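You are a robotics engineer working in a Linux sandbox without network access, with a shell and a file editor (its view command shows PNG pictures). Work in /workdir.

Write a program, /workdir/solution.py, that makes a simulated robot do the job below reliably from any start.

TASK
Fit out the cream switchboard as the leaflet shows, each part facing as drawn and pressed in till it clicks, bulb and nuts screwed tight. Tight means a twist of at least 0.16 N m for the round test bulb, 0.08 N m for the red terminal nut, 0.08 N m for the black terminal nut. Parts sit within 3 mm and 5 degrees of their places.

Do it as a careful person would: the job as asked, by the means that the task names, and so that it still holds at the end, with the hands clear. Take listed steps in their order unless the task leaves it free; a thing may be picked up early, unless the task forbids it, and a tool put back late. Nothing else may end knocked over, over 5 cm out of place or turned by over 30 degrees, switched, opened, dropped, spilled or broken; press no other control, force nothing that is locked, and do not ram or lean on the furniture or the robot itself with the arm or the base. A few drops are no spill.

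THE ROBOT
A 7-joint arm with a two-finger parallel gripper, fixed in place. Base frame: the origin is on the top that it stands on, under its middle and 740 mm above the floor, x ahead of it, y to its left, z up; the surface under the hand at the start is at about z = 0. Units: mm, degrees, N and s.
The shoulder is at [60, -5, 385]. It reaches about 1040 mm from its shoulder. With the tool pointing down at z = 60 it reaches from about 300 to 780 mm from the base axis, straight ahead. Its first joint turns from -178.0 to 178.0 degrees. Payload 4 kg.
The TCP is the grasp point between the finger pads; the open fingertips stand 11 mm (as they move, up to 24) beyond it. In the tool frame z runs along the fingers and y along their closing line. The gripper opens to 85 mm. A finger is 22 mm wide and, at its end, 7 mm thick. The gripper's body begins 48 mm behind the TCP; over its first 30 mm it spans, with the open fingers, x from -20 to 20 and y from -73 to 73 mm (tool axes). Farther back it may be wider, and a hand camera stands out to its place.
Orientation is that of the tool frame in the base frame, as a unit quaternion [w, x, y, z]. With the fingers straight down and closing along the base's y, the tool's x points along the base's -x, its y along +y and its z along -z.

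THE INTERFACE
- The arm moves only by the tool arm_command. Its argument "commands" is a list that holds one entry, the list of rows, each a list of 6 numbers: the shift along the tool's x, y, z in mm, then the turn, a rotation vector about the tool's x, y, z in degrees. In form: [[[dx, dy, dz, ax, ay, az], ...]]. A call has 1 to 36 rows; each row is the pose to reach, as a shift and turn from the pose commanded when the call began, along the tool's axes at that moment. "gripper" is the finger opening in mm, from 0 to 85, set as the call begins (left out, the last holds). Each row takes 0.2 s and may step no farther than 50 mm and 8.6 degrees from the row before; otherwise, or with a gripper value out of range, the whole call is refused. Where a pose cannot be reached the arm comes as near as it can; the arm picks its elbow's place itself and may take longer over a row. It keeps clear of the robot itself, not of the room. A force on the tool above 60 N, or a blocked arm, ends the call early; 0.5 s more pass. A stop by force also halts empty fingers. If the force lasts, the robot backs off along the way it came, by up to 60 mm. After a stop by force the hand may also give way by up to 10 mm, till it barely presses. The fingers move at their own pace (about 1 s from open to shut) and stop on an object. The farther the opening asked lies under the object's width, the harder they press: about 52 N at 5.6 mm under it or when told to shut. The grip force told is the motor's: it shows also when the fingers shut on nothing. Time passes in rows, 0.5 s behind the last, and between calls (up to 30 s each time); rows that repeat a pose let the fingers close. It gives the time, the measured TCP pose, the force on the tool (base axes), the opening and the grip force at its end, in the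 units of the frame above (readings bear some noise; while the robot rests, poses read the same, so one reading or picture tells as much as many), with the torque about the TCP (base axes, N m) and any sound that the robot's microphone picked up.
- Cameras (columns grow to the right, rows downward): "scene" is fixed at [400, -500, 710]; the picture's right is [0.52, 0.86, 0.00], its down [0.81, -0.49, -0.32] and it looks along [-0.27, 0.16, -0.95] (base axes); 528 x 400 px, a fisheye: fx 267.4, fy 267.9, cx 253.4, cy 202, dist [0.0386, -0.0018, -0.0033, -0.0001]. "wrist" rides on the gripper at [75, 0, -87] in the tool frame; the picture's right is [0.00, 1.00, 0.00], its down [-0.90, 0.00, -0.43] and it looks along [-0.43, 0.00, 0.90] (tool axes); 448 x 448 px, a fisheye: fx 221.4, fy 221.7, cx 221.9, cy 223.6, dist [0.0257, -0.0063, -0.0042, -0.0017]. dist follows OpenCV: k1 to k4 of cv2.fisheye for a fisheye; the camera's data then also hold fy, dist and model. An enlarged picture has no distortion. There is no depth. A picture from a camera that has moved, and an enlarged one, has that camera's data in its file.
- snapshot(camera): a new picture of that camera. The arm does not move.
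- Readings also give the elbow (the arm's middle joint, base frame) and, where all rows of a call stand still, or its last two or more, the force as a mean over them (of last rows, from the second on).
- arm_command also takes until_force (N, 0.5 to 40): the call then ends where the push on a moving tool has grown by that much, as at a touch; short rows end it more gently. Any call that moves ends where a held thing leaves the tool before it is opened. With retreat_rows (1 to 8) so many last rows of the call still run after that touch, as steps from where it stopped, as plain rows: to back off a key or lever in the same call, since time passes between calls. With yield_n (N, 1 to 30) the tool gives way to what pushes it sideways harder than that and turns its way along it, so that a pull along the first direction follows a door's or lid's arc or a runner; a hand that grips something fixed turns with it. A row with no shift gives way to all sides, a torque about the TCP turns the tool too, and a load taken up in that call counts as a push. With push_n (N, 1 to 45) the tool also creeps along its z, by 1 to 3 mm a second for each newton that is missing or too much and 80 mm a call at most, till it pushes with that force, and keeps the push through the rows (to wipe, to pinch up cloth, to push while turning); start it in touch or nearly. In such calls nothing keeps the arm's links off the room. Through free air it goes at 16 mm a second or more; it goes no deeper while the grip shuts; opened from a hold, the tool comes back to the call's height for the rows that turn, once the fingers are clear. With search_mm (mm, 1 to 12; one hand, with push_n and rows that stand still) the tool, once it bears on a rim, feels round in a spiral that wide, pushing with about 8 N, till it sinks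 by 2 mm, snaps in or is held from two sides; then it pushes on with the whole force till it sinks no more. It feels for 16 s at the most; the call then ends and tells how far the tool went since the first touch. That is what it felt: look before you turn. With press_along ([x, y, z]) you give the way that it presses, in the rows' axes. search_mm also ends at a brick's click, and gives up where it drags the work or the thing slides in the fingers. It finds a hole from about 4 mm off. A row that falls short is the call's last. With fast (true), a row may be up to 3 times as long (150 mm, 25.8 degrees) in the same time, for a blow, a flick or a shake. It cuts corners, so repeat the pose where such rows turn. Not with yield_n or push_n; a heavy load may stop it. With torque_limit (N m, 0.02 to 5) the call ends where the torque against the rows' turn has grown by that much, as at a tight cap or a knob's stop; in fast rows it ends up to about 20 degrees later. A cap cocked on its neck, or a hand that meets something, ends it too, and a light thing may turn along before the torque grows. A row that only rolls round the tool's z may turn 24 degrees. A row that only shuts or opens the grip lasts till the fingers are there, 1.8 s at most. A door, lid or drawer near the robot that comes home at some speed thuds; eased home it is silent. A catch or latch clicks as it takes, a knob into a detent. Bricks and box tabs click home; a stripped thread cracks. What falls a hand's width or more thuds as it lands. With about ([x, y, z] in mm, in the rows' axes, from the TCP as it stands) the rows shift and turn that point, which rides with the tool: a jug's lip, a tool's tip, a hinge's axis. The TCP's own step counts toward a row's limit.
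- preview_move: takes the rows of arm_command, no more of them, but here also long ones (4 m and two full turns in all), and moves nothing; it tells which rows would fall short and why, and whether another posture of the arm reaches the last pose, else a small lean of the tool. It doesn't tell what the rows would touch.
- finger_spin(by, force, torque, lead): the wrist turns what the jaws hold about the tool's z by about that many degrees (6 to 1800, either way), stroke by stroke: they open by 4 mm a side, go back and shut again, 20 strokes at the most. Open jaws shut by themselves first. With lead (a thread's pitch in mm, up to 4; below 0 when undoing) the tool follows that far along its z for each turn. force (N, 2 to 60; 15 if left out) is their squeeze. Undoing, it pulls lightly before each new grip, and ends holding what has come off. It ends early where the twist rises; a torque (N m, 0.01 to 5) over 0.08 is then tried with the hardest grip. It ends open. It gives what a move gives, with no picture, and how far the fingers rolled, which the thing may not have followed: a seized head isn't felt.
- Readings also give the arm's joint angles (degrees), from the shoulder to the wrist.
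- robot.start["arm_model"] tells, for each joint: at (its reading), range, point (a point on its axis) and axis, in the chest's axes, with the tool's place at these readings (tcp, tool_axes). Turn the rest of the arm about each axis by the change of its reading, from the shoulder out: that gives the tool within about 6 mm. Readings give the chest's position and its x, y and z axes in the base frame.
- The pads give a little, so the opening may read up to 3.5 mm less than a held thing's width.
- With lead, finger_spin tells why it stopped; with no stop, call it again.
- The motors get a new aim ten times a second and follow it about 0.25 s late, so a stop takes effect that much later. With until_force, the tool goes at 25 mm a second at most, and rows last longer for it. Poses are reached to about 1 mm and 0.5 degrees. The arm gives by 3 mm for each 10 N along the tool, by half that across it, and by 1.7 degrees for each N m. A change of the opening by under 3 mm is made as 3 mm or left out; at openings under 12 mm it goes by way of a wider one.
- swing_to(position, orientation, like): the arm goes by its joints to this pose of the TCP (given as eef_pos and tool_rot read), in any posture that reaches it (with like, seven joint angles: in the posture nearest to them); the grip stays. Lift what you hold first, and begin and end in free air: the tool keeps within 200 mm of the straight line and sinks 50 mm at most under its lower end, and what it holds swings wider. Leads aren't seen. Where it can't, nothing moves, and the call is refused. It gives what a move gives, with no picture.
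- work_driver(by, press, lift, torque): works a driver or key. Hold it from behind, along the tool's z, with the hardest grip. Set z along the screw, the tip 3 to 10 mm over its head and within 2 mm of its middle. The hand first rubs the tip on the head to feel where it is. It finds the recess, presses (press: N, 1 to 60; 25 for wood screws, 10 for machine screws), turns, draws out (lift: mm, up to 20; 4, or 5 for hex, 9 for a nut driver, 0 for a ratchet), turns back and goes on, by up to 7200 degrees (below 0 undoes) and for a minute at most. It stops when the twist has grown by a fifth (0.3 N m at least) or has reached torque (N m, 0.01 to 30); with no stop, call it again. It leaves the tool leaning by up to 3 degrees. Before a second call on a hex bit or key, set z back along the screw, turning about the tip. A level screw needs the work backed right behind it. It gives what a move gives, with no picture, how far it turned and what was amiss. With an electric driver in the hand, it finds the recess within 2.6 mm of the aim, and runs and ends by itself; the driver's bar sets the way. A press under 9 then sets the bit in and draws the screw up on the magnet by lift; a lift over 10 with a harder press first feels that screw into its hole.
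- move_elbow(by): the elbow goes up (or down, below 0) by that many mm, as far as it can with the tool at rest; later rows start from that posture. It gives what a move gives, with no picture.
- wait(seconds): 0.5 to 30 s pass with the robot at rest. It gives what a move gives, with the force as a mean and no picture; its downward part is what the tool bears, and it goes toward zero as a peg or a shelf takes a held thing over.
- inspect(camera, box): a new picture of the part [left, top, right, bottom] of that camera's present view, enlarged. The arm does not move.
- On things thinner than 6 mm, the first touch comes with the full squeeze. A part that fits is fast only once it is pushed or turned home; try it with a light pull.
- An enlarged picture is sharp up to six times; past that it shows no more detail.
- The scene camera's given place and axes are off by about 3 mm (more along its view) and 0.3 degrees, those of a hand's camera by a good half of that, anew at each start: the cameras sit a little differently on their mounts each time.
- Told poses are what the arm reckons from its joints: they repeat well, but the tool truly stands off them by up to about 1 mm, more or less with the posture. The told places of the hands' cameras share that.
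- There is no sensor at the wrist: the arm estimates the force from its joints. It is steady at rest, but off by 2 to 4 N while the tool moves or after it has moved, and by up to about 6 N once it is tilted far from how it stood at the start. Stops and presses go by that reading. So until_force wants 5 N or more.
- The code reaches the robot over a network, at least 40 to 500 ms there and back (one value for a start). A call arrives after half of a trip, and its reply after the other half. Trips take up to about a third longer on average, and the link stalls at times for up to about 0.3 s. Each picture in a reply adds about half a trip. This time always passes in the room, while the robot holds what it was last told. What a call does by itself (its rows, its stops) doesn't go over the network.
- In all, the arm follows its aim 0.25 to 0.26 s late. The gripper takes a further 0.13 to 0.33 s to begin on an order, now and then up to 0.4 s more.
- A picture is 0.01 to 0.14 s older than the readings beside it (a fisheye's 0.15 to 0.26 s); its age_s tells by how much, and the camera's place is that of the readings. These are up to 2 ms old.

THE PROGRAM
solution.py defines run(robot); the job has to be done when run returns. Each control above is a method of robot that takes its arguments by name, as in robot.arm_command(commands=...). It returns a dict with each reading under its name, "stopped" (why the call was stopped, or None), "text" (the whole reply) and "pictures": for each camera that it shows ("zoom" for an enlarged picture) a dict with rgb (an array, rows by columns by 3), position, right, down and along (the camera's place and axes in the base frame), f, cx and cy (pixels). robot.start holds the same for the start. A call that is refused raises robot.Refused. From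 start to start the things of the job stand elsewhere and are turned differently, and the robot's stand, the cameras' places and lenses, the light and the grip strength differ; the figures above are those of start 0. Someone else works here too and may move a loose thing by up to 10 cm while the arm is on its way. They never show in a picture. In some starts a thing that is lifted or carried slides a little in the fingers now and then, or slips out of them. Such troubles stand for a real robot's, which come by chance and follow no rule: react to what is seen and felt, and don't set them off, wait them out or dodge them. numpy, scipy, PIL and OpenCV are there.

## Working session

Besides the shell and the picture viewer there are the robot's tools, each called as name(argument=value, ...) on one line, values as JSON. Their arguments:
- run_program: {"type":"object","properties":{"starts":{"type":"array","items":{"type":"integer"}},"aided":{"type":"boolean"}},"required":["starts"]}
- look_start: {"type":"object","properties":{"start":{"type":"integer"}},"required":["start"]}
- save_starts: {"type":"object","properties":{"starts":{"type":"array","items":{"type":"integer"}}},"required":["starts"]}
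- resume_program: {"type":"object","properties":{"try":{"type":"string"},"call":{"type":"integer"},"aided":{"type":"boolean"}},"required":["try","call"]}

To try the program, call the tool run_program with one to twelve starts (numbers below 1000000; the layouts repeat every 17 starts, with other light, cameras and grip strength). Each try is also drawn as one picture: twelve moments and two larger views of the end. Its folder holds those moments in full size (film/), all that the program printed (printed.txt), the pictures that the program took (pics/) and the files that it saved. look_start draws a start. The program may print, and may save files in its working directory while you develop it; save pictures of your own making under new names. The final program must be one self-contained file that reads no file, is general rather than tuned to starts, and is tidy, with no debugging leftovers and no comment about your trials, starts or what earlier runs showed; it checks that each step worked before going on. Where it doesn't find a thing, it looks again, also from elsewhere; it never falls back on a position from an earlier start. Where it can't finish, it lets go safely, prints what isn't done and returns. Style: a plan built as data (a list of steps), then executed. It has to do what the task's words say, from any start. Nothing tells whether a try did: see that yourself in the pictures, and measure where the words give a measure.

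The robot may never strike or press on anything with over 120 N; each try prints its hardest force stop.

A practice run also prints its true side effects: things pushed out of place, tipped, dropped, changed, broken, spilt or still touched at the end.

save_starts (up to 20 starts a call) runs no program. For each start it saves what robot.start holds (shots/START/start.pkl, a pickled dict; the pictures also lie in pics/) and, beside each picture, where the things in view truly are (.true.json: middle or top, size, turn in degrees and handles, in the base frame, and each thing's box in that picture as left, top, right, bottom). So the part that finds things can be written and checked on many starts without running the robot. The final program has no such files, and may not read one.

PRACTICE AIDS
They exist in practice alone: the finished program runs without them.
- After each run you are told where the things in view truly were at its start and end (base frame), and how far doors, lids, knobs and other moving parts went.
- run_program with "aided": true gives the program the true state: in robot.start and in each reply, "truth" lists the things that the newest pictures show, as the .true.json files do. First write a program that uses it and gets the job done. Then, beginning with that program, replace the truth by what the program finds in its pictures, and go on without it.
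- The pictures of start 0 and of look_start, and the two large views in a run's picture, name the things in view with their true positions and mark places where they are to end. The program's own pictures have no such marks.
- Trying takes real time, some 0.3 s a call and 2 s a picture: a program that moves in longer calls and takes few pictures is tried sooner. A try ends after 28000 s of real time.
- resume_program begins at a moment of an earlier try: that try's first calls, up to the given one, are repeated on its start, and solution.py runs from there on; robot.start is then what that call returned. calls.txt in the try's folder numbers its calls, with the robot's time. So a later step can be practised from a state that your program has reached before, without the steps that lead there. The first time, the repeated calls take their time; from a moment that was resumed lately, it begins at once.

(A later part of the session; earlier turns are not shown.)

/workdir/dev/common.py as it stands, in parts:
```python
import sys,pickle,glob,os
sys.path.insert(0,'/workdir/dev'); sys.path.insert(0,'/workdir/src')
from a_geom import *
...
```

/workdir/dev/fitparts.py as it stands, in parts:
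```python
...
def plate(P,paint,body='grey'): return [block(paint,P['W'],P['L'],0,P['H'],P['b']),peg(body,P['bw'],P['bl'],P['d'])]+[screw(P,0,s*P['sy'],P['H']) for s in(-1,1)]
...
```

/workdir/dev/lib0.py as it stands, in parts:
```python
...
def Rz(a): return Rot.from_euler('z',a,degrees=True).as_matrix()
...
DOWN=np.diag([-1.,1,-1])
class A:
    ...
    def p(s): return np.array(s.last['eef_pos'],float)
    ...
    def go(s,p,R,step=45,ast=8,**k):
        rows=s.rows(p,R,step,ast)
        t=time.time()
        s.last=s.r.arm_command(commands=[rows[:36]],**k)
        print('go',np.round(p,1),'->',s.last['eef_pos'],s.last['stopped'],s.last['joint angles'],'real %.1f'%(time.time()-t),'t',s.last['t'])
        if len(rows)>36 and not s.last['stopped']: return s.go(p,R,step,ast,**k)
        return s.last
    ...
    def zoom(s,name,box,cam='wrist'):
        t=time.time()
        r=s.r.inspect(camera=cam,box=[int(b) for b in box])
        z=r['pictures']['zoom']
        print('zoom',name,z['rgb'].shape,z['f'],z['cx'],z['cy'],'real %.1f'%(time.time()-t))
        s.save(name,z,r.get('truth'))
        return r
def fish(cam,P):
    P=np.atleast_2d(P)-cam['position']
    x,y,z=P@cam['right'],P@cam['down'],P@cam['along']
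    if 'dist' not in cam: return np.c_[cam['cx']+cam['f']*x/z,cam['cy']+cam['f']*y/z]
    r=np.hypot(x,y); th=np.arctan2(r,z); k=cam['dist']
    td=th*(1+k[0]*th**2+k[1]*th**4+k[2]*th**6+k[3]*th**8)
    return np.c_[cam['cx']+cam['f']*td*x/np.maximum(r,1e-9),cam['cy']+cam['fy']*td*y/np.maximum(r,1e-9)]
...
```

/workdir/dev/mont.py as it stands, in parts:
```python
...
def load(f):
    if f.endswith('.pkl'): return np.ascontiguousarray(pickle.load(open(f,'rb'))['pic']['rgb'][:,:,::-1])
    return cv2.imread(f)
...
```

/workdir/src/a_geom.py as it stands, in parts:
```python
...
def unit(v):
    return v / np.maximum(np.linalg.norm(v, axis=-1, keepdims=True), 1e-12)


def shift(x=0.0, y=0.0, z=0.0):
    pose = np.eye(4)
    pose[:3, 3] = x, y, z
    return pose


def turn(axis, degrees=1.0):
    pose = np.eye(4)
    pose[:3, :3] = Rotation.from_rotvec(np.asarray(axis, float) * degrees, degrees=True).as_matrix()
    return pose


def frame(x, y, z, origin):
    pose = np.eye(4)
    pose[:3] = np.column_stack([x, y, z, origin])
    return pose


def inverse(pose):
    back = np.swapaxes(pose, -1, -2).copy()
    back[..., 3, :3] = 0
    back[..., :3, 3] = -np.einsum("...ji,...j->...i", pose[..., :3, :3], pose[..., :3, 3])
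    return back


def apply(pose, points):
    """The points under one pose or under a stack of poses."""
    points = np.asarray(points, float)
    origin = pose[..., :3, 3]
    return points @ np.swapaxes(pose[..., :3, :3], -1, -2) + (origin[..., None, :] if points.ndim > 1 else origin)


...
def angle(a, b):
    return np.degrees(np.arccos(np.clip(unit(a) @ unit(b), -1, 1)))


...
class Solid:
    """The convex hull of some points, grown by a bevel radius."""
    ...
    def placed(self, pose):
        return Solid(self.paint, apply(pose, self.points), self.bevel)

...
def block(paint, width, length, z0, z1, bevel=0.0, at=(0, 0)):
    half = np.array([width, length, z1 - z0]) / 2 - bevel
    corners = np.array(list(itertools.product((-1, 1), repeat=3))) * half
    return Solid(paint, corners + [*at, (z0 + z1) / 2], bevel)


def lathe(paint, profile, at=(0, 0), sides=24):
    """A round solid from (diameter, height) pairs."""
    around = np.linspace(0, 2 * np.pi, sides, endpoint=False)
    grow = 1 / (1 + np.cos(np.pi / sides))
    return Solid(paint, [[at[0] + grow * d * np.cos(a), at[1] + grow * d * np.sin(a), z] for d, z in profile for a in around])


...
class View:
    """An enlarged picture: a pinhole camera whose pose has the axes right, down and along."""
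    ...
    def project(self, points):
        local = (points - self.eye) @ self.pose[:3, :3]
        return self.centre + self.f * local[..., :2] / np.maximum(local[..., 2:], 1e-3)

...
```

View /workdir/tmp/a.png

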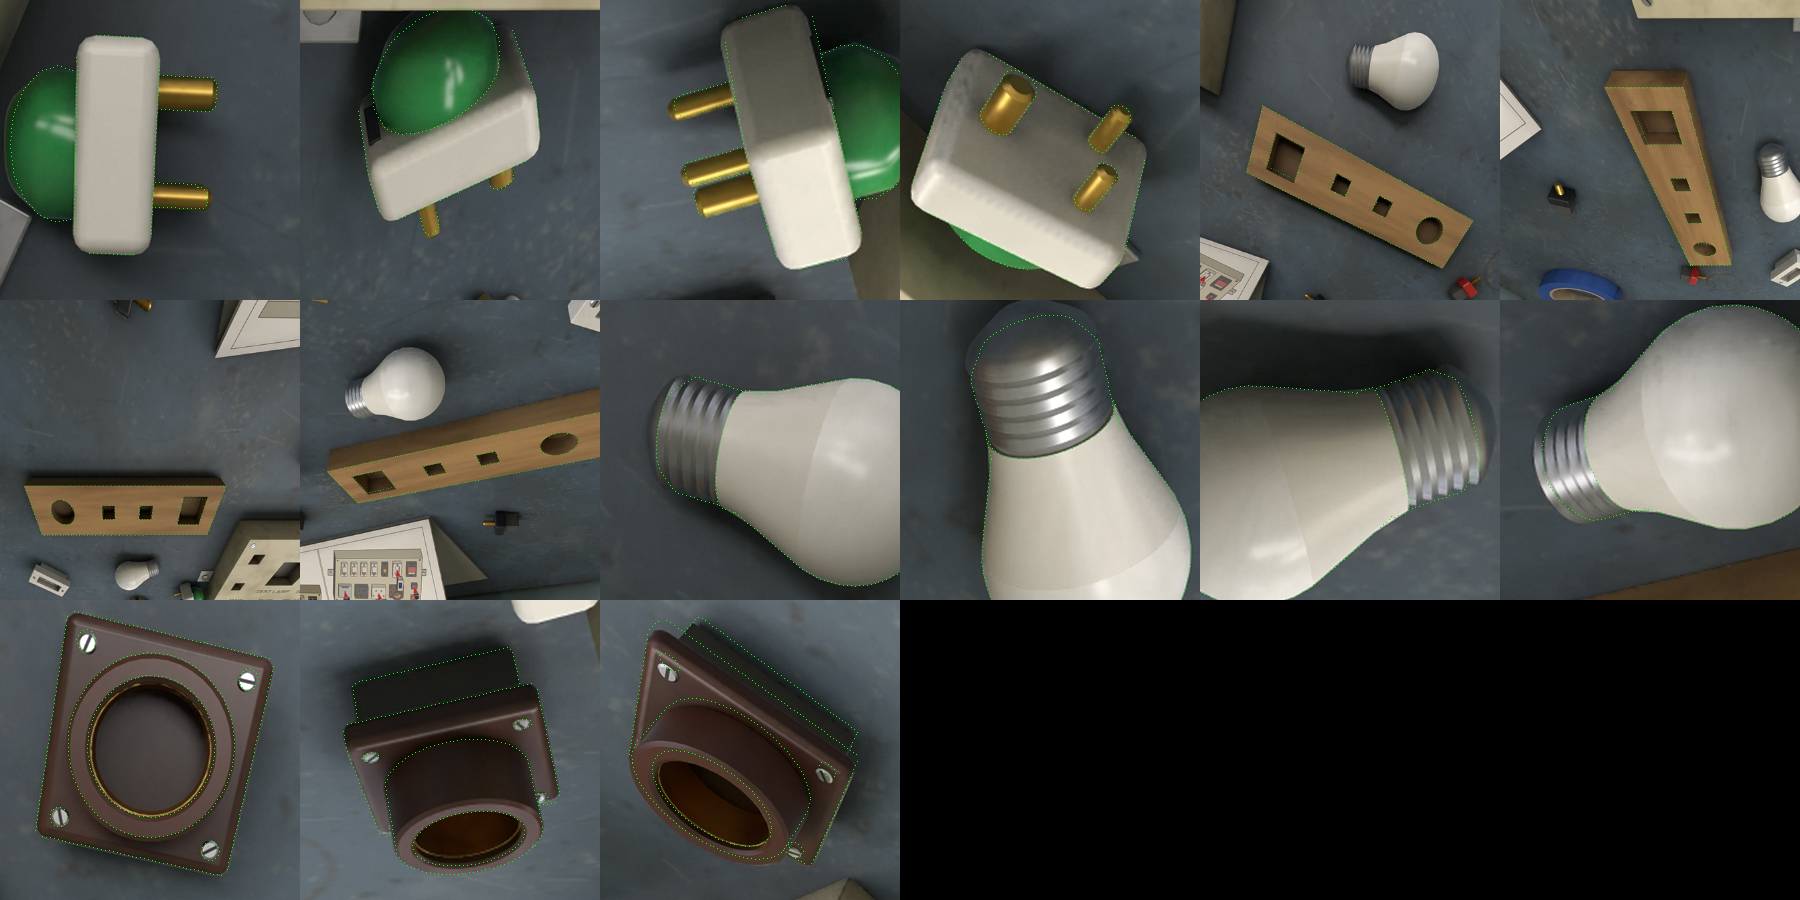

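```bash
cd /workdir && python3 - <<'E'
import json,glob,numpy as np
rows=[]
for s in range(17):
    seen={}
    for f in glob.glob(f'shots/{s}/pics/*.true.json'):
        for t in json.load(open(f))['things']: seen[tuple(t['centre'])]=t
    for c,t in seen.items():
        x,y,_=c; az=np.degrees(np.arctan2(y,x-60)); r=np.hypot(x-60,y)
        dp=np.hypot(max(-85-x,0,x-121),max(-130-y,0,y-220))
        rows.append((s,t['name'],x,y,round(az),round(r),round(dp),t['tilt'],t['yaw']))
print('az'); [print(r) for r in sorted(rows,key=lambda r:-abs(r[4]))[:8]]
print('ped'); [print(r) for r in sorted(rows,key=lambda r:r[6])[:14]]
print('r'); [print(r) for r in sorted(rows,key=lambda r:-r[5])[:6]]
import pickle
st=pickle.load(open('shots/0/start.pkl','rb')); print(st.keys()); print(st['arm_model'])
for s in range(17):
    st=pickle.load(open(f'shots/{s}/start.pkl','rb')); print(s,st['eef_pos'],st['tool_rot'],st['chest position'],np.round(st['pictures']['scene']['position']))
E
```

```text
az
(2, 'piano switch', -112.0, -249.0, -125, 303, 122, 90, -166.0)
(11, 'fan regulator', -126.0, -332.0, -119, 381, 206, 0, 115.0)
(9, 'piano switch', -88.0, -300.0, -116, 335, 170, 90, 155.0)
(1, 'white socket', -30.0, -231.0, -111, 248, 101, 0, 152.0)
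(2, 'piano switch', -66.0, -335.0, -111, 358, 205, 90, -90.0)
(12, 'fan regulator', -15.0, -203.0, -110, 216, 73, 0, -130.0)
(8, 'fan regulator', -75.0, -405.0, -108, 427, 275, 0, 110.0)
(11, 'piano switch', -31.0, -295.0, -107, 309, 165, 90, 123.0)
ped
(9, 'piano switch', 69.0, -150.0, -87, 150, 20, 0, -145.0)
(8, 'piano switch', 53.0, -158.0, -93, 158, 28, 90, -42.0)
(13, 'red terminal', 89.0, 249.0, 83, 251, 29, 90, 81.0)
(16, 'main switch', 89.0, 254.0, 83, 256, 34, 0, 136.0)
(4, 'piano switch', 162.0, -29.0, -16, 106, 41, 90, 31.0)
(11, 'main switch', 163.0, 87.0, 40, 135, 42, 0, -120.0)
(5, 'piano switch', 168.0, -129.0, -50, 168, 47, 90, -162.0)
(8, 'piano switch', 137.0, -174.0, -66, 190, 47, 90, -141.0)
(0, 'piano switch', 170.0, -121.0, -48, 164, 49, 0, -123.0)
(7, 'black terminal', 127.0, 276.0, 76, 284, 56, 90, 109.0)
(14, 'bulb holder', 130.0, 279.0, 76, 288, 60, 0, 174.0)
(16, 'piano switch', 182.0, -53.0, -23, 133, 61, 90, -177.0)
(5, 'bulb holder', 49.0, 284.0, 92, 284, 64, 0, -14.0)
(6, 'piano switch', 185.0, -25.0, -11, 127, 64, 90, -14.0)
r
(4, 'black terminal', 502.0, 620.0, 55, 761, 552, 90, -92.0)
(13, 'pilot lamp', 500.0, 608.0, 54, 751, 542, 90, 41.0)
(3, 'bulb holder', 274.0, 712.0, 73, 743, 515, 0, 30.0)
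(0, 'red terminal', 421.0, 619.0, 60, 717, 499, 90, -23.0)
(4, 'main switch', 258.0, 682.0, 74, 710, 482, 0, -179.0)
(10, 'pilot lamp', 451.0, 592.0, 57, 709, 497, 90, 16.0)
dict_keys(['stopped', 'text', 't', 'eef_pos', 'tool_rot', 'wrist_force', 'torque', 'finger_gap', 'finger_force', 'joint angles', 'elbow', 'chest position', 'chest axes', 'pictures', 'arm_model'])
{'at': [2.2, 31.99, -37.58, 81.15, 19.72, 73.44, 138.91], 'range': [[-175.0, 175.0], [-126.0, 126.0], [-175.0, 175.0], [2.0, 145.0], [-175.0, 175.0], [-117.0, 117.0], [-175.0, 175.0]], 'point': [[60.0, 0.0, -128.3], [60.2, -5.4, 0.0], [171.8, -7.5, 178.5], [279.7, 1.7, 358.9], [426.7, 138.1, 301.7], [503.1, 205.1, 271.6], [503.1, 205.2, 104.1]], 'axis': [[0.0, 0.0, 1.0], [-0.0384, 0.9993, 0.0], [-0.5295, -0.0204, -0.8481], [-0.5472, 0.7721, 0.3231], [-0.722, -0.6307, 0.2844], [-0.658, 0.753, -0.0004], [-0.0008, -0.0002, 1.0]], 'slides': [False, False, False, False, False, False, False], 'tcp': [503.2, 205.3, -37.9], 'tool_axes': [[-1.0, -0.001, -0.0008], [-0.001, 1.0, 0.0002], [0.0008, 0.0002, -1.0]]}
0 [503.0, 205.4, 347.0] [0.0, -0.001, 1.0, 0.0] [0.0, 0.1, 384.9] [ 400. -500.  710.]
1 [409.9, -189.7, 265.3] [0.0, 0.001, 1.0, 0.0] [0.0, 0.1, 384.9] [  50. -650.  550.]
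2 [463.3, -240.5, 303.2] [0.0, 0.0, 1.0, 0.001] [-0.1, 0.0, 385.0] [  50. -650.  550.]
3 [519.7, 158.5, 305.1] [0.0, 0.0, 1.0, 0.0] [0.1, 0.0, 384.8] [400. 650. 710.]
4 [542.5, 36.3, 310.1] [0.002, -0.001, 1.0, 0.001] [0.1, -0.0, 385.0] [400. 650. 550.]
5 [274.4, 427.6, 360.2] [0.0, 0.001, 1.0, 0.0] [0.1, 0.2, 384.5] [ 400. -650.  710.]
6 [124.3, 404.1, 322.7] [0.0, 0.0, 1.0, 0.001] [-0.1, 0.0, 384.9] [400. 650. 709.]
7 [495.5, -337.8, 293.9] [0.0, 0.0, 1.0, 0.0] [0.0, -0.1, 384.8] [400. 500. 710.]
8 [460.5, -288.8, 276.5] [0.002, 0.0, 1.0, 0.0] [0.1, 0.1, 384.6] [  50. -500.  710.]
9 [541.7, -44.6, 290.2] [0.0, 0.0, 1.0, 0.0] [0.1, -0.1, 384.7] [  50. -650.  710.]
10 [227.3, 399.4, 329.8] [0.0, -0.001, 1.0, 0.0] [0.0, 0.0, 384.8] [ 400. -500.  550.]
11 [410.8, -304.6, 337.4] [0.0, 0.0, 1.0, 0.0] [-0.1, -0.1, 384.8] [  50. -500.  550.]
12 [250.4, -339.6, 337.6] [0.0, 0.001, 1.0, 0.0] [0.0, 0.1, 384.8] [  50. -650.  550.]
13 [439.6, 295.8, 362.7] [0.0, -0.001, 1.0, 0.0] [-0.2, -0.0, 384.8] [400. 500. 550.]
14 [416.4, -349.5, 318.8] [0.0, 0.0, 1.0, 0.0] [-0.0, -0.0, 384.8] [ 50. 500. 710.]
15 [413.1, 348.8, 290.0] [0.0, 0.0, 1.0, 0.0] [0.1, 0.0, 385.0] [ 400. -650.  550.]
16 [288.0, 460.6, 308.1] [0.0, 0.0, 1.0, 0.0] [-0.1, -0.1, 384.8] [ 50. 500. 550.]
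```

```bash
cd /workdir && cat > src/b_models.py <<'E'


# ---------------------------------------------------------------------------------------------------------------------
# The things of the job
# ---------------------------------------------------------------------------------------------------------------------

def peg(paint, width, length, depth=14.0):
    """The chamfered body under a part's plate."""
    levels = ((0, 0), (0, 2 - depth), (1.3, -depth))
    return Solid(paint, [[sx * (width / 2 - inset), sy * (length / 2 - inset), z]
                         for inset, z in levels for sx in (-1, 1) for sy in (-1, 1)])


def screws(z, places):
    return [lathe("steel", [(4.4, z), (2.5, z + 0.6)], at, 12) for at in places]


def cap(diameter, middle, top, lowest=0.0):
    """The profile of an ellipsoid from the latitude `lowest` up."""
    latitudes = np.radians(np.linspace(lowest, 84, 8))
    return list(zip(diameter * np.cos(latitudes), middle + (top - middle) * np.sin(latitudes)))


def rocker(paint, width, length, mark, mark_width):
    tilted = shift(z=15.6) @ turn(X, 7)
    return [block(paint, width, length, -7, 0, 1.2).placed(tilted),
            block(mark, mark_width, 6, 0, 0.1, at=(0, 8.4)).placed(tilted)]


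def module(paint, width):
    """Plate, body and screws of a part of the front row."""
    return [block(paint, width, 54, 0, 11, 2), peg("grey", width - 6, 44), *screws(11, [(0, -21.8), (0, 21.8)])]


def socket(paint):
    holes = [rod("hole", d, 16, 16.05, at) for d, at in zip((7.8, 5.8, 5.8), PINS)]
    return [block(paint, 50, 50, 0, 16), peg("grey", 42, 42), *holes, *screws(16, [(-19, 12), (19, 12)])]


def terminal(paint):
    return [block(paint, 20, 20, 0, 10, 2), peg("grey", 14, 14), rod("brass", 5.4, 10, 22)]


def nut(paint):
    return [lathe(paint, [(18.4, 0), (18.4, 18), (16.4, 19)])]


@dataclass
class Grip:
    """Two opposite faces for the pads: `axes` has the closing line as y; `patch` samples the faces, as (x, z)."""
    axes: np.ndarray
    width: float
    patch: np.ndarray


def lattice(low, high, pitch):
    lines = [np.linspace(a, b, int(np.ceil((b - a) / pitch)) + 1) for a, b in zip(low, high)]
    return np.stack(np.meshgrid(*lines, indexing="ij"), -1).reshape(-1, len(lines))


def flat_grips(plate):
    width, length, height = plate.high - plate.low
    inset = plate.bevel
    return [Grip(turn(Z, spin), across, lattice((inset - along / 2, inset), (along / 2 - inset, height - inset), 1.0))
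            for spin, across, along in ((0, length, width), (90, width, length))]


def round_grips(diameter, z0, z1, spins=(0,)):
    return [Grip(turn(Z, spin), diameter, lattice((-1, z0), (1, z1), 1.0)) for spin in spins]


@dataclass(eq=False)
class Kind:
    """A sort of part.  It looks the same after a turn by 360 / `folds` degrees; `torque` is set if it screws on."""
    name: str
    solids: list
    folds: int = 1
    grips: list = None
    entry: float = 14.0
    torque: float = 0.0
    pitch: float = 0.0

    def __post_init__(self):
        self.grips = self.grips or flat_grips(self.solids[0])
        self.spins = np.array([turn(Z, 360 * k / self.folds) for k in range(self.folds)])
        self.corners = np.concatenate([(solid.points + solid.bevel * way) for solid in self.solids
                                       for way in (np.vstack([np.eye(3), -np.eye(3)]) if solid.bevel else [0])])
        self.middle = (self.corners.min(0) + self.corners.max(0)) / 2
        self.radius = np.linalg.norm(self.corners - self.middle, axis=1).max()
        self.rests = self.find_rests()

    def find_rests(self):
        """The poses in which it can lie on a level top, with its middle over the origin; the steadiest come first."""
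        hulls = [ConvexHull(solid.points) for solid in self.solids]
        centre = np.average([(s.low + s.high) / 2 for s in self.solids], 0, [h.volume + h.area * s.bevel for h, s in zip(hulls, self.solids)])
        hull = ConvexHull(self.corners)
        heights = -(hull.equations[:, :3] @ centre + hull.equations[:, 3])
        ups, rests = [], []
        for k in np.argsort(heights):
            up = -hull.equations[k, :3]
            foot = centre - heights[k] * up
            steady = (hull.equations[:, :3] @ foot + hull.equations[:, 3]).max() < 0.15
            if steady and all(angle(apply(self.spins, up), other).min() > 12 for other in ups):
                ups.append(up)
                side = unit(np.cross(up, Z)) if abs(up[2]) < 0.999 else X
                rest = inverse(frame(side, np.cross(up, side), up, self.middle))
                rests.append(shift(z=-apply(rest, self.corners)[:, 2].min()) @ rest)
        return rests


PINS = ((0, 12.5), (-9.5, -9.5), (9.5, -9.5))
ROUND = 24

REGULATOR = Kind("fan regulator", [block("silver", 50, 50, 0, 12, 2), peg("grey", 42, 42),
                                   block("blue", 26, 5, 12, 12.1, at=(0, -20)), rod("steel", 6, 12, 23)])
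BLACK_SOCKET = Kind("black socket", socket("black"))
WHITE_SOCKET = Kind("white socket", socket("white"))
HOLDER = Kind("bulb holder", [block("brown", 50, 50, 0, 9, 2), peg("grey", 42, 42),
                              lathe("brown", [(37, 9), (37, 28), (35, 29)]), rod("hole", 28.5, 29, 29.05),
                              *screws(9, itertools.product((-19.4, 19.4), repeat=2))], 4)
BLACK_TERMINAL = Kind("black terminal", terminal("black"), 4)
RED_TERMINAL = Kind("red terminal", terminal("red"), 4)
PIANO = Kind("piano switch", module("white", 23) + rocker("white", 14.6, 28.3, "red", 11))
PILOT = Kind("pilot lamp", module("black", 23) + [lathe("orange", [(14, 11)] + cap(14, 12.5, 19))], 2)
FUSE_BASE = Kind("fuse base", [block("white", 30, 58, 0, 14), peg("white", 24, 44), block("shade", 15.2, 37.2, 14, 14.05),
                               *screws(14, [(0, -24.4), (0, 24.4)])], 2)
MAIN = Kind("main switch", module("black", 36) + rocker("red", 28, 30.5, "white", 24))
NIGHT_LAMP = Kind("night lamp", [block("white", 40, 44, 0, 18, 4), lathe("green", [(30, 18)] + cap(33.5, 22, 33.5)),
                                 *[lathe("brass", [(d, 0), (d, -13), (d - 2, -14)], at, 12) for d, at in zip((7, 4.8, 4.8), PINS)]])
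BULB = Kind("test bulb", [lathe("white", [(26.6, 3.6)] + cap(45, 30.5, 53, -24)), rod("white", 26.6, 0, 3.6),
                          lathe("steel", [(25.8, 0), (25.8, -14), (17, -19)])],
            ROUND, round_grips(45, 28.5, 32.5), entry=19, torque=0.16, pitch=3.6)
BLACK_NUT = Kind("black nut", nut("black"), ROUND, round_grips(18.4, 1, 18), entry=12, torque=0.08, pitch=1.0)
RED_NUT = Kind("red nut", nut("red"), ROUND, round_grips(18.4, 1, 18), entry=12, torque=0.08, pitch=1.0)
KNOB = Kind("regulator knob", [lathe("blue", [(24.5, 0), (24.5, 16), (22.5, 17)]), block("white", 1.8, 9, 17, 17.1, at=(0, 6))],
            grips=round_grips(24.5, 1, 16, range(0, 180, 30)), entry=11)
CARRIER = Kind("fuse carrier", [block("white", 20, 46, 0, 17, 3), peg("brass", 14, 36, 10), block("blue", 10, 22, 17, 17.1)],
               2, entry=10)


@dataclass
class Step:
    """One part of the leaflet: where its seat is on the board, and the size of its cut-out if it goes into one."""
    kind: Kind
    x: float
    y: float
    z: float = 0.0
    cutout: tuple = None


PLAN = [
    Step(REGULATOR, 122, 40, cutout=(43.2, 43.2)),
    Step(BLACK_SOCKET, 58, 40, cutout=(43.2, 43.2)),
    Step(WHITE_SOCKET, -6, 40, cutout=(43.2, 43.2)),
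    Step(HOLDER, -72, 40, cutout=(43.2, 43.2)),
    Step(BLACK_TERMINAL, -135, 16, cutout=(15.2, 15.2)),
    Step(RED_TERMINAL, -135, 66, cutout=(15.2, 15.2)),
    Step(PIANO, 127, -54, cutout=(18.2, 45.2)),
    Step(PIANO, 89, -54, cutout=(18.2, 45.2)),
    Step(PIANO, 51, -54, cutout=(18.2, 45.2)),
    Step(PIANO, 13, -54, cutout=(18.2, 45.2)),
    Step(PILOT, -27, -54, cutout=(18.2, 45.2)),
    Step(FUSE_BASE, -71, -54, cutout=(25.2, 45.2)),
    Step(MAIN, -122, -54, cutout=(31.2, 45.2)),
    Step(NIGHT_LAMP, -6, 40, 16),
    Step(BULB, -72, 40, 29),
    Step(BLACK_NUT, -135, 16, 10),
    Step(RED_NUT, -135, 66, 10),
    Step(KNOB, 122, 40, 12),
    Step(CARRIER, -71, -54, 14),
]
KINDS = list(dict.fromkeys(step.kind for step in PLAN))

BOARD_TOP = 45.0
RACK_TOP = 22.5


def finger_tip(gap):
    """How far the fingertips stand beyond the TCP."""
    return np.sqrt(57.5 ** 2 - (gap / 2 - 5.7) ** 2) - 33


def prism(half_width, outline):
    return Solid("hand", [[x, y, z] for x in (-half_width, half_width) for y, z in outline])


def finger_solids(gap):
    """Pad, claw, inner link and outer links of both fingers, in the tool frame."""
    y, z = gap / 2, finger_tip(gap)
    knee = np.array([30.6, -83.5]) + 31.7 * np.array([np.cos(np.radians(0.54 * (85 - gap) - 6.8)), np.sin(np.radians(0.54 * (85 - gap) - 6.8))])
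    finger = [prism(11, [(y, z), (y + 7, z), (y + 7.5, z - 38), (y, z - 38)]),
              prism(7.5, [(y + 7, z - 17), (y + 14, z - 30), (y + 16, z - 42), (y + 2, z - 42)]),
              prism(13.5, [(y + 1, z - 38), (y + 14, z - 38), (y + 31, z - 46), (y + 31, z - 57), (y + 1, z - 50)]),
              prism(19.5, [(y + 1, z - 41), (y + 13, z - 41), (y + 13, z - 49), (20, -82), (7, -76)]),
              prism(11, [(y + 20, z - 50), (y + 31, z - 50), knee + (7, 0), knee + (0, -7), (30, -90)])]
    return finger + [solid.placed(turn(Z, 180)) for solid in finger]


PALM = [Solid("hand", [[x * a, y * b, z] for a, b, z in ((20, 22, -63), (31, 42, -85), (31, 42, -100)) for x in (-1, 1) for y in (-1, 1)]),
        rod("hand", 78, -150, -98), rod("hand", 94, -310, -148),
        block("hand", 24, 40, -160, -105, at=(-48, 0)), block("hand", 50, 90, -195, -145, at=(55, 0))]
CAMERA_MOUNT = [block("hand", 34, 32, -114, -80, at=(78, 0)), block("hand", 60, 32, -145, -105, at=(62, 0))]
E
cat > dev/env.py <<'E'
import sys,pickle,glob,os,time
sys.path.insert(0,'/workdir/dev')
_upto=os.environ.get('UPTO','z')
exec(compile(''.join(open(f).read() for f in sorted(glob.glob('/workdir/src/*.py')) if os.path.basename(f)[0]<=_upto),'/workdir/tmp/all.py','exec'))
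open('/workdir/tmp/all.py','w').write(''.join(open(f).read() for f in sorted(glob.glob('/workdir/src/*.py')) if os.path.basename(f)[0]<=_upto))
def campose(p): 
    T=frame(p['right'],p['down'],p['along'],p['position']); U,_,Vt=np.linalg.svd(T[:3,:3]); T[:3,:3]=U@Vt; return T
def loadview(f,fix=np.eye(4)):
    d=pickle.load(open(f,'rb')); v=View(d['pic'],campose(d['pic'])@fix); v.name=os.path.basename(f)[:-4]; v.tool=np.eye(4); v.tool[:3,:3]=d['R']; v.tool[:3,3]=d['p']; v.extra=d['extra']; v.pic=d['pic']; return v
def grid(ims,cols):
    H=max(i.shape[0] for i in ims); W=max(i.shape[1] for i in ims)
    ims=[cv2.copyMakeBorder(i,0,H-i.shape[0],0,W-i.shape[1],cv2.BORDER_CONSTANT) for i in ims]
    while len(ims)%cols: ims.append(np.zeros_like(ims[0]))
    return np.vstack([np.hstack(ims[i:i+cols]) for i in range(0,len(ims),cols)])
def show(im,f='/workdir/tmp/a.png'): cv2.imwrite(f,np.ascontiguousarray(im[...,::-1]))
E
cd dev; cat > /tmp/h.py <<'E'
import sys; sys.path.insert(0,'/workdir/dev')
from env import *
for k in KINDS: print(k.name,[tuple(np.round(r[2,:3],2))+(round(r[2,3],1),) for r in k.rests].__repr__().replace('np.float64',''))
ims=[]
for f,g in [('007_start0/g_85',85),('007_start0/g_40',40),('007_start0/g_20',20),('005_start0/hand0',85),('005_start0/hand1',85),('005_start0/hand2',85)]:
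    v=loadview('/workdir/runs/'+f+'.pkl'); im=(255*(v.rgb/255)**0.5).astype(np.uint8).copy()
    for s in finger_solids(g)+(PALM+CAMERA_MOUNT if 'hand' in f else PALM[:1]):
        uv=v.project(apply(v.tool,s.points)); h=cv2.convexHull(uv.astype(np.float32)).round().astype(np.int32); cv2.polylines(im,[h],True,(0,255,0),1)
    ims.append(im)
show(grid(ims,3))
E
python3 /tmp/h.py
```

```text
fan regulator [((0.0), (0.0), (1.0), (14.0)), ((0.0), (0.48), (-0.88), (21.6)), ((-0.48), (0.0), (-0.88), (21.6)), ((0.48), (0.0), (-0.88), (21.6)), ((0.0), (-0.48), (-0.88), (21.6)), ((0.21), (0.28), (-0.94), (22.6)), ((-0.21), (0.28), (-0.94), (22.6)), ((-0.28), (-0.21), (-0.94), (22.6)), ((0.28), (-0.21), (-0.94), (22.6)), ((0.0), (0.0), (-1.0), (23.0)), ((0.0), (0.96), (0.27), (23.5)), ((-0.96), (0.0), (0.27), (23.5)), ((0.96), (0.0), (0.27), (23.5)), ((0.0), (-0.96), (0.27), (23.5)), ((0.0), (0.84), (0.54), (24.1)), ((-0.84), (0.0), (0.54), (24.1)), ((0.84), (0.0), (0.54), (24.1)), ((0.0), (-0.84), (0.54), (24.1)), ((-0.68), (0.68), (0.29), (31.9)), ((0.68), (0.68), (0.29), (31.9)), ((-0.68), (-0.68), (0.29), (31.9)), ((0.68), (-0.68), (0.29), (31.9))]
black socket [((0.0), (0.02), (-1.0), (16.4)), ((0.0), (0.0), (1.0), (14.0)), ((0.0), (-0.95), (0.32), (23.7)), ((-0.95), (0.0), (0.32), (23.7)), ((0.95), (0.0), (0.32), (23.7)), ((0.0), (0.95), (0.32), (23.7)), ((0.0), (-1.0), (0.0), (25.0)), ((-1.0), (0.0), (0.0), (25.0)), ((1.0), (0.0), (0.0), (25.0)), ((0.0), (1.0), (0.0), (25.0)), ((0.0), (-0.84), (0.54), (24.1)), ((0.84), (0.0), (0.54), (24.1)), ((-0.84), (0.0), (0.54), (24.1)), ((0.0), (0.84), (0.54), (24.1))]
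white socket [((0.0), (0.02), (-1.0), (16.4)), ((0.0), (0.0), (1.0), (14.0)), ((0.0), (-0.95), (0.32), (23.7)), ((-0.95), (0.0), (0.32), (23.7)), ((0.95), (0.0), (0.32), (23.7)), ((0.0), (0.95), (0.32), (23.7)), ((0.0), (-1.0), (0.0), (25.0)), ((-1.0), (0.0), (0.0), (25.0)), ((1.0), (0.0), (0.0), (25.0)), ((0.0), (1.0), (0.0), (25.0)), ((0.0), (-0.84), (0.54), (24.1)), ((0.84), (0.0), (0.54), (24.1)), ((-0.84), (0.0), (0.54), (24.1)), ((0.0), (0.84), (0.54), (24.1))]
bulb holder [((0.0), (0.0), (1.0), (14.0)), ((0.0), (0.0), (-1.0), (29.0)), ((0.0), (0.96), (-0.29), (26.0)), ((-0.96), (0.0), (0.27), (23.5)), ((0.0), (-1.0), (0.0), (25.0)), ((0.49), (0.64), (-0.59), (31.4)), ((-0.64), (-0.49), (-0.59), (31.4)), ((-0.68), (0.68), (0.29), (31.9)), ((0.71), (-0.71), (0.0), (33.9))]
black terminal [((-0.98), (0.0), (0.21), (9.4)), ((0.69), (0.69), (0.2), (12.1)), ((0.0), (0.0), (1.0), (14.0)), ((-0.58), (-0.58), (-0.58), (15.0)), ((0.0), (0.0), (-1.0), (22.0))]
red terminal [((-0.98), (0.0), (0.21), (9.4)), ((0.69), (0.69), (0.2), (12.1)), ((0.0), (0.0), (1.0), (14.0)), ((-0.58), (-0.58), (-0.58), (15.0)), ((0.0), (0.0), (-1.0), (22.0))]
piano switch [((0.98), (0.0), (0.21), (10.8)), ((-0.98), (0.0), (0.21), (10.8)), ((0.0), (0.13), (-0.99), (15.5)), ((0.0), (0.0), (1.0), (14.0)), ((-0.41), (0.11), (-0.91), (16.6)), ((0.41), (0.11), (-0.91), (16.6)), ((0.0), (-0.94), (0.34), (24.8)), ((0.0), (0.94), (0.34), (24.8)), ((0.0), (-0.84), (0.54), (25.0)), ((0.0), (0.84), (0.54), (25.0))]
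pilot lamp [((0.98), (0.0), (0.21), (10.8)), ((-0.78), (0.0), (-0.62), (14.6)), ((0.0), (0.0), (1.0), (14.0)), ((0.0), (0.32), (-0.95), (18.4)), ((0.0), (0.0), (-1.0), (19.0)), ((0.0), (-0.94), (0.34), (24.8)), ((0.0), (-0.84), (0.54), (25.0))]
fuse base [((0.0), (0.0), (-1.0), (14.6)), ((-0.97), (0.0), (0.24), (14.6)), ((1.0), (0.0), (0.0), (15.0)), ((0.0), (0.0), (1.0), (14.0)), ((0.0), (-0.86), (0.5), (25.0)), ((0.0), (-1.0), (0.0), (29.0))]
main switch [((0.0), (0.13), (-0.99), (15.5)), ((0.0), (0.0), (1.0), (14.0)), ((-0.98), (0.0), (0.21), (17.2)), ((0.98), (0.0), (0.21), (17.2)), ((-0.87), (0.0), (-0.49), (20.1)), ((0.87), (0.0), (-0.49), (20.1)), ((0.71), (0.06), (-0.71), (20.5)), ((-0.71), (0.06), (-0.71), (20.5)), ((0.0), (-0.94), (0.34), (24.8)), ((0.0), (0.94), (0.34), (24.8)), ((0.0), (-0.84), (0.54), (25.0)), ((0.0), (0.84), (0.54), (25.0))]
night lamp [((0.95), (0.0), (-0.32), (23.4)), ((-0.95), (0.0), (-0.32), (23.4)), ((0.0), (-0.89), (-0.46), (26.0)), ((-1.0), (0.0), (0.0), (20.0)), ((1.0), (0.0), (0.0), (20.0)), ((0.0), (0.89), (-0.46), (26.0)), ((-0.1), (-0.76), (-0.64), (28.8)), ((-0.72), (-0.3), (-0.62), (28.6)), ((0.72), (-0.3), (-0.62), (28.6)), ((0.0), (0.0), (-1.0), (33.4)), ((-0.72), (0.3), (-0.62), (28.6)), ((0.72), (0.3), (-0.62), (28.6)), ((0.25), (-0.72), (-0.64), (28.9)), ((-0.1), (0.76), (-0.64), (28.8)), ((0.04), (-0.29), (-0.96), (33.0)), ((-0.18), (-0.23), (-0.96), (33.0)), ((0.23), (-0.18), (-0.96), (33.0)), ((-0.29), (-0.04), (-0.96), (33.0)), ((0.29), (0.69), (-0.66), (29.1)), ((0.29), (0.04), (-0.96), (33.0)), ((-0.23), (0.18), (-0.96), (33.0)), ((0.18), (0.23), (-0.96), (33.0)), ((-0.04), (0.29), (-0.96), (33.0)), ((-0.33), (-0.67), (-0.67), (29.3)), ((0.58), (-0.44), (-0.69), (29.6)), ((-0.58), (-0.44), (-0.69), (29.6)), ((-0.58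), (0.44), (-0.69), (29.6)), ((0.58), (0.44), (-0.69), (29.6)), ((-0.33), (0.67), (-0.67), (29.3)), ((0.08), (-0.6), (-0.79), (31.0)), ((-0.37), (-0.48), (-0.79), (31.0)), ((0.37), (-0.48), (-0.79), (31.0)), ((0.56), (-0.23), (-0.79), (31.0)), ((-0.56), (-0.23), (-0.79), (31.0)), ((0.6), (0.08), (-0.79), (31.0)), ((-0.6), (0.08), (-0.79), (31.0)), ((-0.37), (0.48), (-0.79), (31.0)), ((0.37), (0.48), (-0.79), (31.0)), ((-0.08), (0.6), (-0.79), (31.0)), ((-0.9), (0.0), (0.43), (16.4)), ((0.9), (0.0), (0.43), (16.4)), ((0.0), (-1.0), (0.0), (22.0)), ((0.0), (1.0), (0.0), (22.0)), ((0.0), (0.86), (0.51), (16.9)), ((0.69), (-0.23), (0.69), (15.1)), ((-0.69), (-0.23), (0.69), (15.1)), ((0.47), (-0.63), (0.63), (18.7)), ((-0.47), (-0.63), (0.63), (18.7)), ((0.71), (-0.71), (0.0), (26.9)), ((-0.71), (-0.71), (0.0), (26.9)), ((0.71), (0.71), (0.0), (26.9)), ((-0.71), (0.71), (0.0), (26.9)), ((0.0), (0.0), (1.0), (14.0)), ((-0.59), (0.59), (0.55), (20.3)), ((0.59), (0.59), (0.55), (20.3))]
test bulb [((-0.97), (0.13), (0.22), (15.6)), ((0.22), (0.09), (-0.97), (51.9)), ((0.0), (0.0), (-1.0), (52.9)), ((0.0), (0.0), (1.0), (19.0))]
black nut [((0.38), (0.92), (0.0), (9.2)), ((0.0), (0.0), (1.0), (0.0)), ((0.0), (0.0), (-1.0), (19.0)), ((-0.56), (-0.43), (-0.71), (19.2))]
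red nut [((0.38), (0.92), (0.0), (9.2)), ((0.0), (0.0), (1.0), (0.0)), ((0.0), (0.0), (-1.0), (19.0)), ((-0.56), (-0.43), (-0.71), (19.2))]
regulator knob [((0.0), (0.0), (1.0), (0.0)), ((0.0), (0.01), (-1.0), (17.1)), ((-0.13), (-0.99), (0.0), (12.2)), ((0.13), (-0.99), (0.0), (12.2)), ((0.38), (-0.92), (0.0), (12.2)), ((-0.38), (-0.92), (0.0), (12.2)), ((-0.61), (-0.79), (0.0), (12.2)), ((0.61), (-0.79), (0.0), (12.2)), ((-0.79), (-0.61), (0.0), (12.2)), ((0.79), (-0.61), (0.0), (12.2)), ((0.92), (-0.38), (0.0), (12.2)), ((-0.92), (-0.38), (0.0), (12.2)), ((0.99), (-0.13), (0.0), (12.2)), ((-0.99), (-0.13), (0.0), (12.2)), ((-0.99), (0.13), (0.0), (12.2)), ((0.99), (0.13), (0.0), (12.2)), ((-0.92), (0.38), (0.0), (12.2)), ((0.92), (0.38), (0.0), (12.2)), ((-0.79), (0.61), (0.0), (12.2)), ((0.79), (0.61), (0.0), (12.2)), ((0.61), (0.79), (0.0), (12.2)), ((-0.61), (0.79), (0.0), (12.2)), ((-0.38), (0.92), (0.0), (12.2)), ((0.38), (0.92), (0.0), (12.2)), ((0.13), (0.99), (0.0), (12.2)), ((-0.13), (0.99), (0.0), (12.2))]
fuse carrier [((1.0), (0.0), (0.0), (10.0)), ((-0.96), (0.0), (0.26), (8.9)), ((0.0), (0.0), (-1.0), (17.1)), ((0.71), (0.0), (-0.71), (17.0)), ((0.0), (0.0), (1.0), (10.0)), ((0.0), (-0.91), (0.41), (19.7)), ((0.0), (1.0), (0.0), (23.0))]
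```

View /workdir/tmp/a.png

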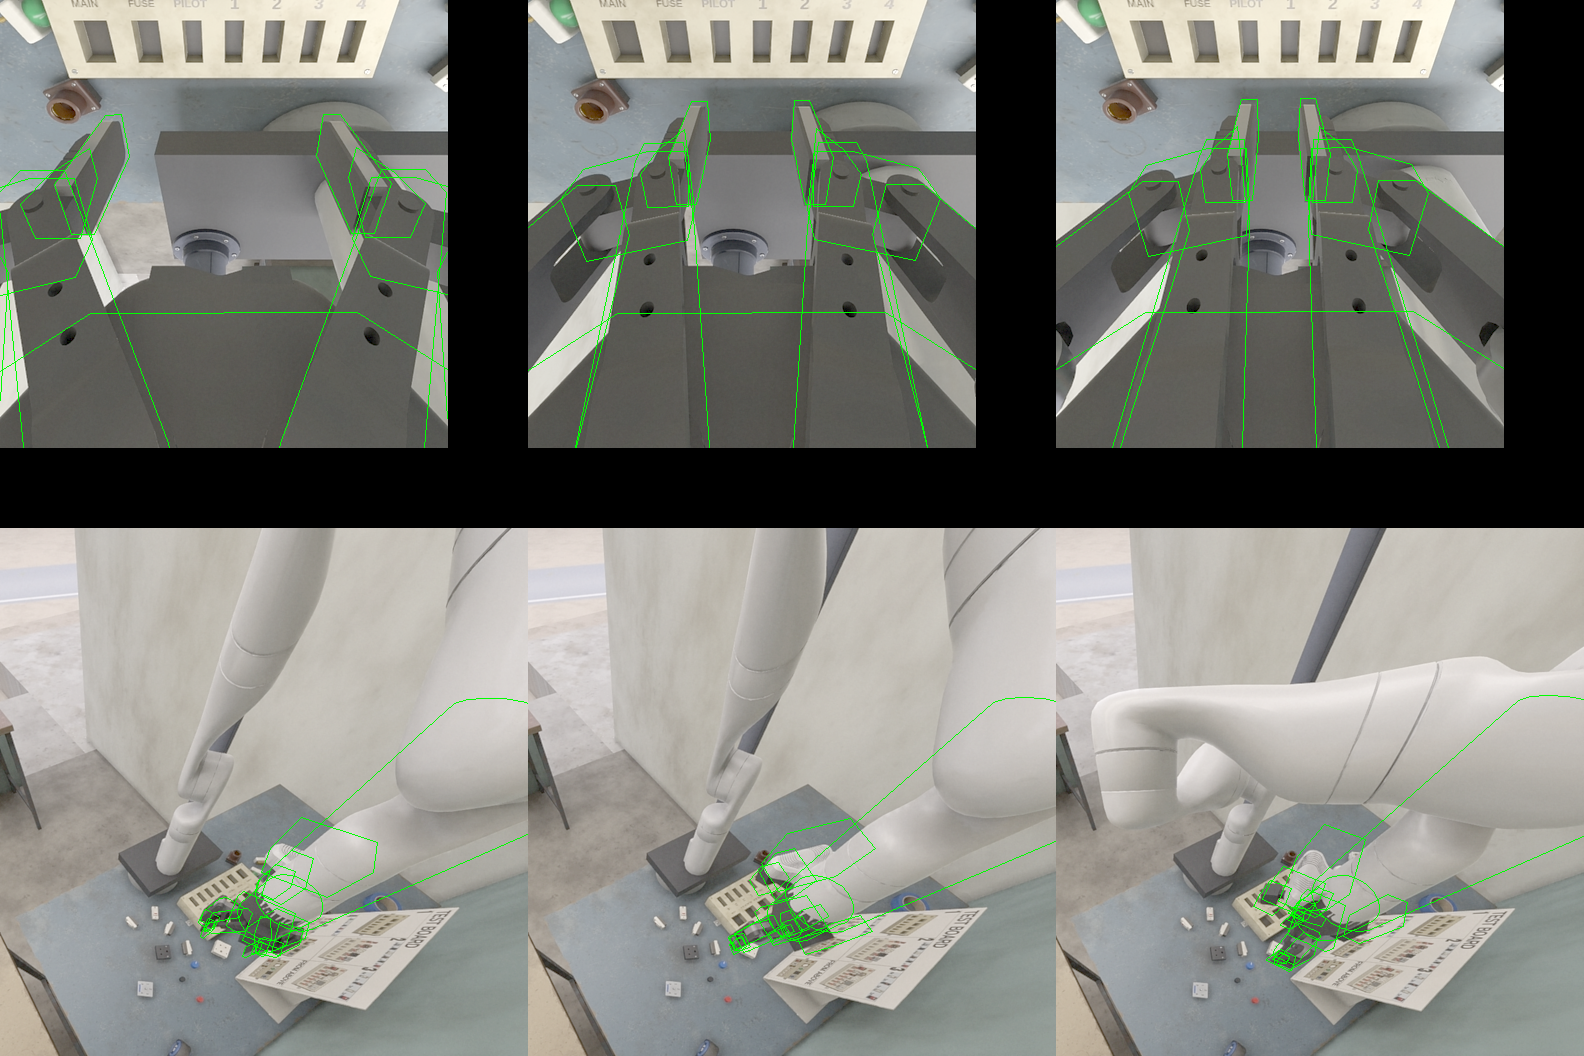

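```bash
cd /workdir && cat > dev/e8.py <<'E'
def still(a,n,**k):
    a.last=a.r.arm_command(commands=[[[0.]*6]*n],**k); return a.last
def run(robot):
    a=A(robot); a.init()
    sc=robot.start['pictures']['scene']
    a.go(a.p*[1,1,0]+[0,0,440],a.R)
    P=np.array(sc['position'])+260*np.array(sc['along'])
    for roll in (0,90,-90):
        z=np.array([0.1,-1,0.]); z-=sc['along']*(z@sc['along']); z/=np.linalg.norm(z); x=-np.array(sc['along']); R=np.c_[x,np.cross(z,x),z]@Rz(roll)
        a.swing(P+z*90,R)
        for g in ((85,25) if roll==0 else (25,)):
            still(a,1,gripper=g); a.last=robot.wait(seconds=0.5)
            for nm,c,h in (('f',-25,75),('b',-120,150)):
                uv=fish(sc,a.p+a.R[:,2]*c)[0]; a.zoom('h%d_%d%s'%(roll,g,nm),np.clip(np.r_[uv-h,uv+h],0,[527,399,527,399]),'scene')
    R=Rz(-150)@DOWN
    a.swing([450,-80,400],R); a.swing([450,-80,150],R)
    rng=np.random.default_rng(0)
    for i in range(5):
        T=np.array([450,-80,120])+rng.uniform(-30,30,3); 
        for j in range(4):
            a.last=robot.arm_command(commands=[a.rows(T,R)+a.rows(T,R)[-1:]*2]); print('err',i,j,np.round(a.p-T,1),np.round(Rot.from_matrix(a.R@R.T).as_rotvec(degrees=True),2))
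E
cat dev/lib0.py dev/e8.py > solution.py
```

```text
(no output)
```

run_program(starts=[0], aided=true)

```text
start 0: the program ran to its end; ended at 82 s after 42 calls; force stops 0; side effects: none; picture: runs/011_start0/film.png
truly, at the start (base frame, mm): red terminal middle [421.0, 619.0, 10.0], turned -23.0 degrees; black terminal middle [517.0, 466.0, 10.0], turned 70.0 degrees; bulb holder middle [127.0, 333.0, 22.0], turned -67.0 degrees; white socket middle [418.0, -5.0, 15.0], turned -150.0 degrees; black socket middle [316.0, -193.0, 15.0], turned -28.0 degrees; fan regulator middle [391.0, -324.0, 19.0], turned -37.0 degrees; main switch middle [433.0, 176.0, 16.0], turned 74.0 degrees; fuse base middle [276.0, 591.0, 14.0], turned -38.0 degrees; pilot lamp middle [440.0, 248.0, 12.0], turned 22.0 degrees; piano switch middle [348.0, -103.0, 12.0], turned -119.0 degrees; piano switch middle [252.0, -111.0, 12.0], turned 29.0 degrees; piano switch middle [170.0, -121.0, 16.0], turned -123.0 degrees; piano switch middle [154.0, -218.0, 12.0], turned 95.0 degrees; fuse carrier middle [201.0, 428.0, 10.0], turned -33.0 degrees; regulator knob middle [414.0, -117.0, 9.0], turned 40.0 degrees; red terminal nut middle [518.0, -183.0, 10.0], turned 167.0 degrees
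truly, at the end (base frame, mm): red terminal middle [421.0, 619.0, 10.0], turned -23.0 degrees; bulb holder middle [127.0, 333.0, 22.0], turned -67.0 degrees; white socket middle [418.0, -5.0, 15.0], turned -150.0 degrees; black socket middle [316.0, -193.0, 15.0], turned -28.0 degrees; fan regulator middle [391.0, -324.0, 19.0], turned -37.0 degrees; main switch middle [433.0, 176.0, 16.0], turned 74.0 degrees; fuse base middle [276.0, 591.0, 14.0], turned -38.0 degrees; pilot lamp middle [440.0, 248.0, 12.0], turned 22.0 degrees; piano switch middle [348.0, -103.0, 12.0], turned -119.0 degrees; piano switch middle [252.0, -111.0, 12.0], turned 29.0 degrees; piano switch middle [170.0, -121.0, 16.0], turned -123.0 degrees; piano switch middle [154.0, -218.0, 12.0], turned 95.0 degrees; fuse carrier middle [201.0, 428.0, 10.0], turned -33.0 degrees; regulator knob middle [414.0, -117.0, 9.0], turned 40.0 degrees; red terminal nut middle [518.0, -183.0, 10.0], turned 167.0 degrees; black terminal nut middle [432.0, -191.0, 10.0], turned 156.0 degrees
go [503.  205.4 440. ] -> [503.0, 205.6, 440.2] None [3.1, 29.1, -38.8, 67.9, 17.7, 88.6, 141.5] real 0.4 t 1.1
swing [ 334. -546.  447.] [ -43.   25.   -0.  121.  125.   57. -137.] -> [ 0.   0.3 -0.5] [-0.8  0.1 -0.9  0.1  0.4  0.4 -0.1] dq 279 dt 14.8 real 4.0 None
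zoom h0_85f (528, 528, 3) 834.1 456.4 125.3 real 0.5
zoom h0_85b (528, 528, 3) 361.8 209.8 303.7 real 0.5
zoom h0_25f (528, 528, 3) 834.1 456.4 125.3 real 0.5
zoom h0_25b (528, 528, 3) 361.8 209.8 303.7 real 0.5
swing [ 334. -546.  447.] [-43.  25.  -0. 121. 125.  57. 133.] -> [-0.5  0.2 -0.4] [ 1.6 -0.1  2.5  0.2  0.4 -1.1 -1.1] dq 270 dt 14.4 real 3.7 None
zoom h90_25f (528, 528, 3) 834.1 459.9 128.8 real 0.5
zoom h90_25b (528, 528, 3) 361.6 209.9 305.9 real 0.5
swing [ 334. -546.  447.] [-43.  25.  -0. 121. 125.  57. -47.] -> [-0.2  0.1 -0.4] [-1.4  0.2 -1.6  0.1  0.5  0.9  0.1] dq 179 dt 10.0 real 2.6 None
zoom h-90_25f (528, 528, 3) 834.7 456.3 129.1 real 0.5
zoom h-90_25b (528, 528, 3) 361.8 209.8 303.7 real 0.5
swing [450 -80 400] [-12.  13.   0.  93.  -0.  74.  42.] -> [-0.2  0.3 -0.1] [-0.7 -0.1 -0.7  0.1  0.3 -0.2 -0.3] dq 126 dt 7.2 real 1.9 None
swing [450 -80 150] [-12.  35.  -0. 115.   0.  30.  42.] -> [-0.6  0.1 -0.5] [-0.6  0.  -0.7  0.2  1.  -0.3 -1.1] dq 44 dt 2.9 real 1.0 None
err 0 0 [0.8 0.2 0.1] [0.08 0.14 0.27]
err 0 1 [ 0.2 -0.7  0.2] [-0.08 -0.14 -0.2 ]
err 0 2 [-0.7  0.3  0.4] [0.   0.   0.13]
err 0 3 [ 0.1  0.1 -0.8] [0.   0.   0.13]
err 1 0 [0. 0. 1.] [ 0.14 -0.08 -0.09]
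err 1 1 [ 0.   0.  -0.2] [ 0.11  0.03 -0.09]
err 1 2 [ 0.   0.  -0.2] [ 0.11  0.03 -0.09]
err 1 3 [ 0.2 -0.1 -0.1] [-0.06  0.22  0.27]
err 2 0 [ 0.2  0.4 -0.4] [-0.14  0.08 -0.34]
err 2 1 [ 0.2 -0.8  0.3] [-0.14  0.08  0.27]
err 2 2 [-0.1  0.3  0.5] [ 0.17 -0.19  0.16]
err 2 3 [-0.1 -0.1 -0.3] [-0.14  0.08 -0.34]
err 3 0 [ 0.1 -0.1  0. ] [ 0.28 -0.16  0.27]
err 3 1 [-0.   0.1  0. ] [-0.14  0.08 -0.34]
err 3 2 [-0.   0.1 -0.1] [-0.14  0.08  0.27]
err 3 3 [-0.   0.1 -0.1] [-0.14  0.08  0.27]
err 4 0 [-0.5 -0.   0.5] [ 0.28 -0.16 -0.34]
err 4 1 [-0.1 -0.5 -0.5] [-0.11 -0.03  0.02]
err 4 2 [-0.  -0.5 -0.4] [-0.11 -0.03  0.02]
err 4 3 [0.5 0.4 0.9] [-0.11 -0.03  0.02]
```

```bash
cd /workdir/dev; cat > hand.py <<'E'
from env import *
ims=[]
for f,g in [('h0_85f',85),('h0_25f',25),('h90_25f',25),('h-90_25f',25),('h0_25b',25),('h90_25b',25)]:
    v=loadview('/workdir/runs/011_start0/'+f+'.pkl'); im=(255*(v.rgb/255)**0.6).astype(np.uint8).copy()
    for s in finger_solids(g)+PALM+CAMERA_MOUNT:
        uv=v.project(apply(v.tool,s.points)); h=cv2.convexHull(uv.astype(np.float32)).round().astype(np.int32); im2=im.copy(); cv2.polylines(im2,[h],True,(0,255,0),1); im=(im*0.5+im2*0.5).astype(np.uint8)
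    ims.append(im)
show(grid(ims,3))
E
python3 hand.py
```

```text
(no output)
```

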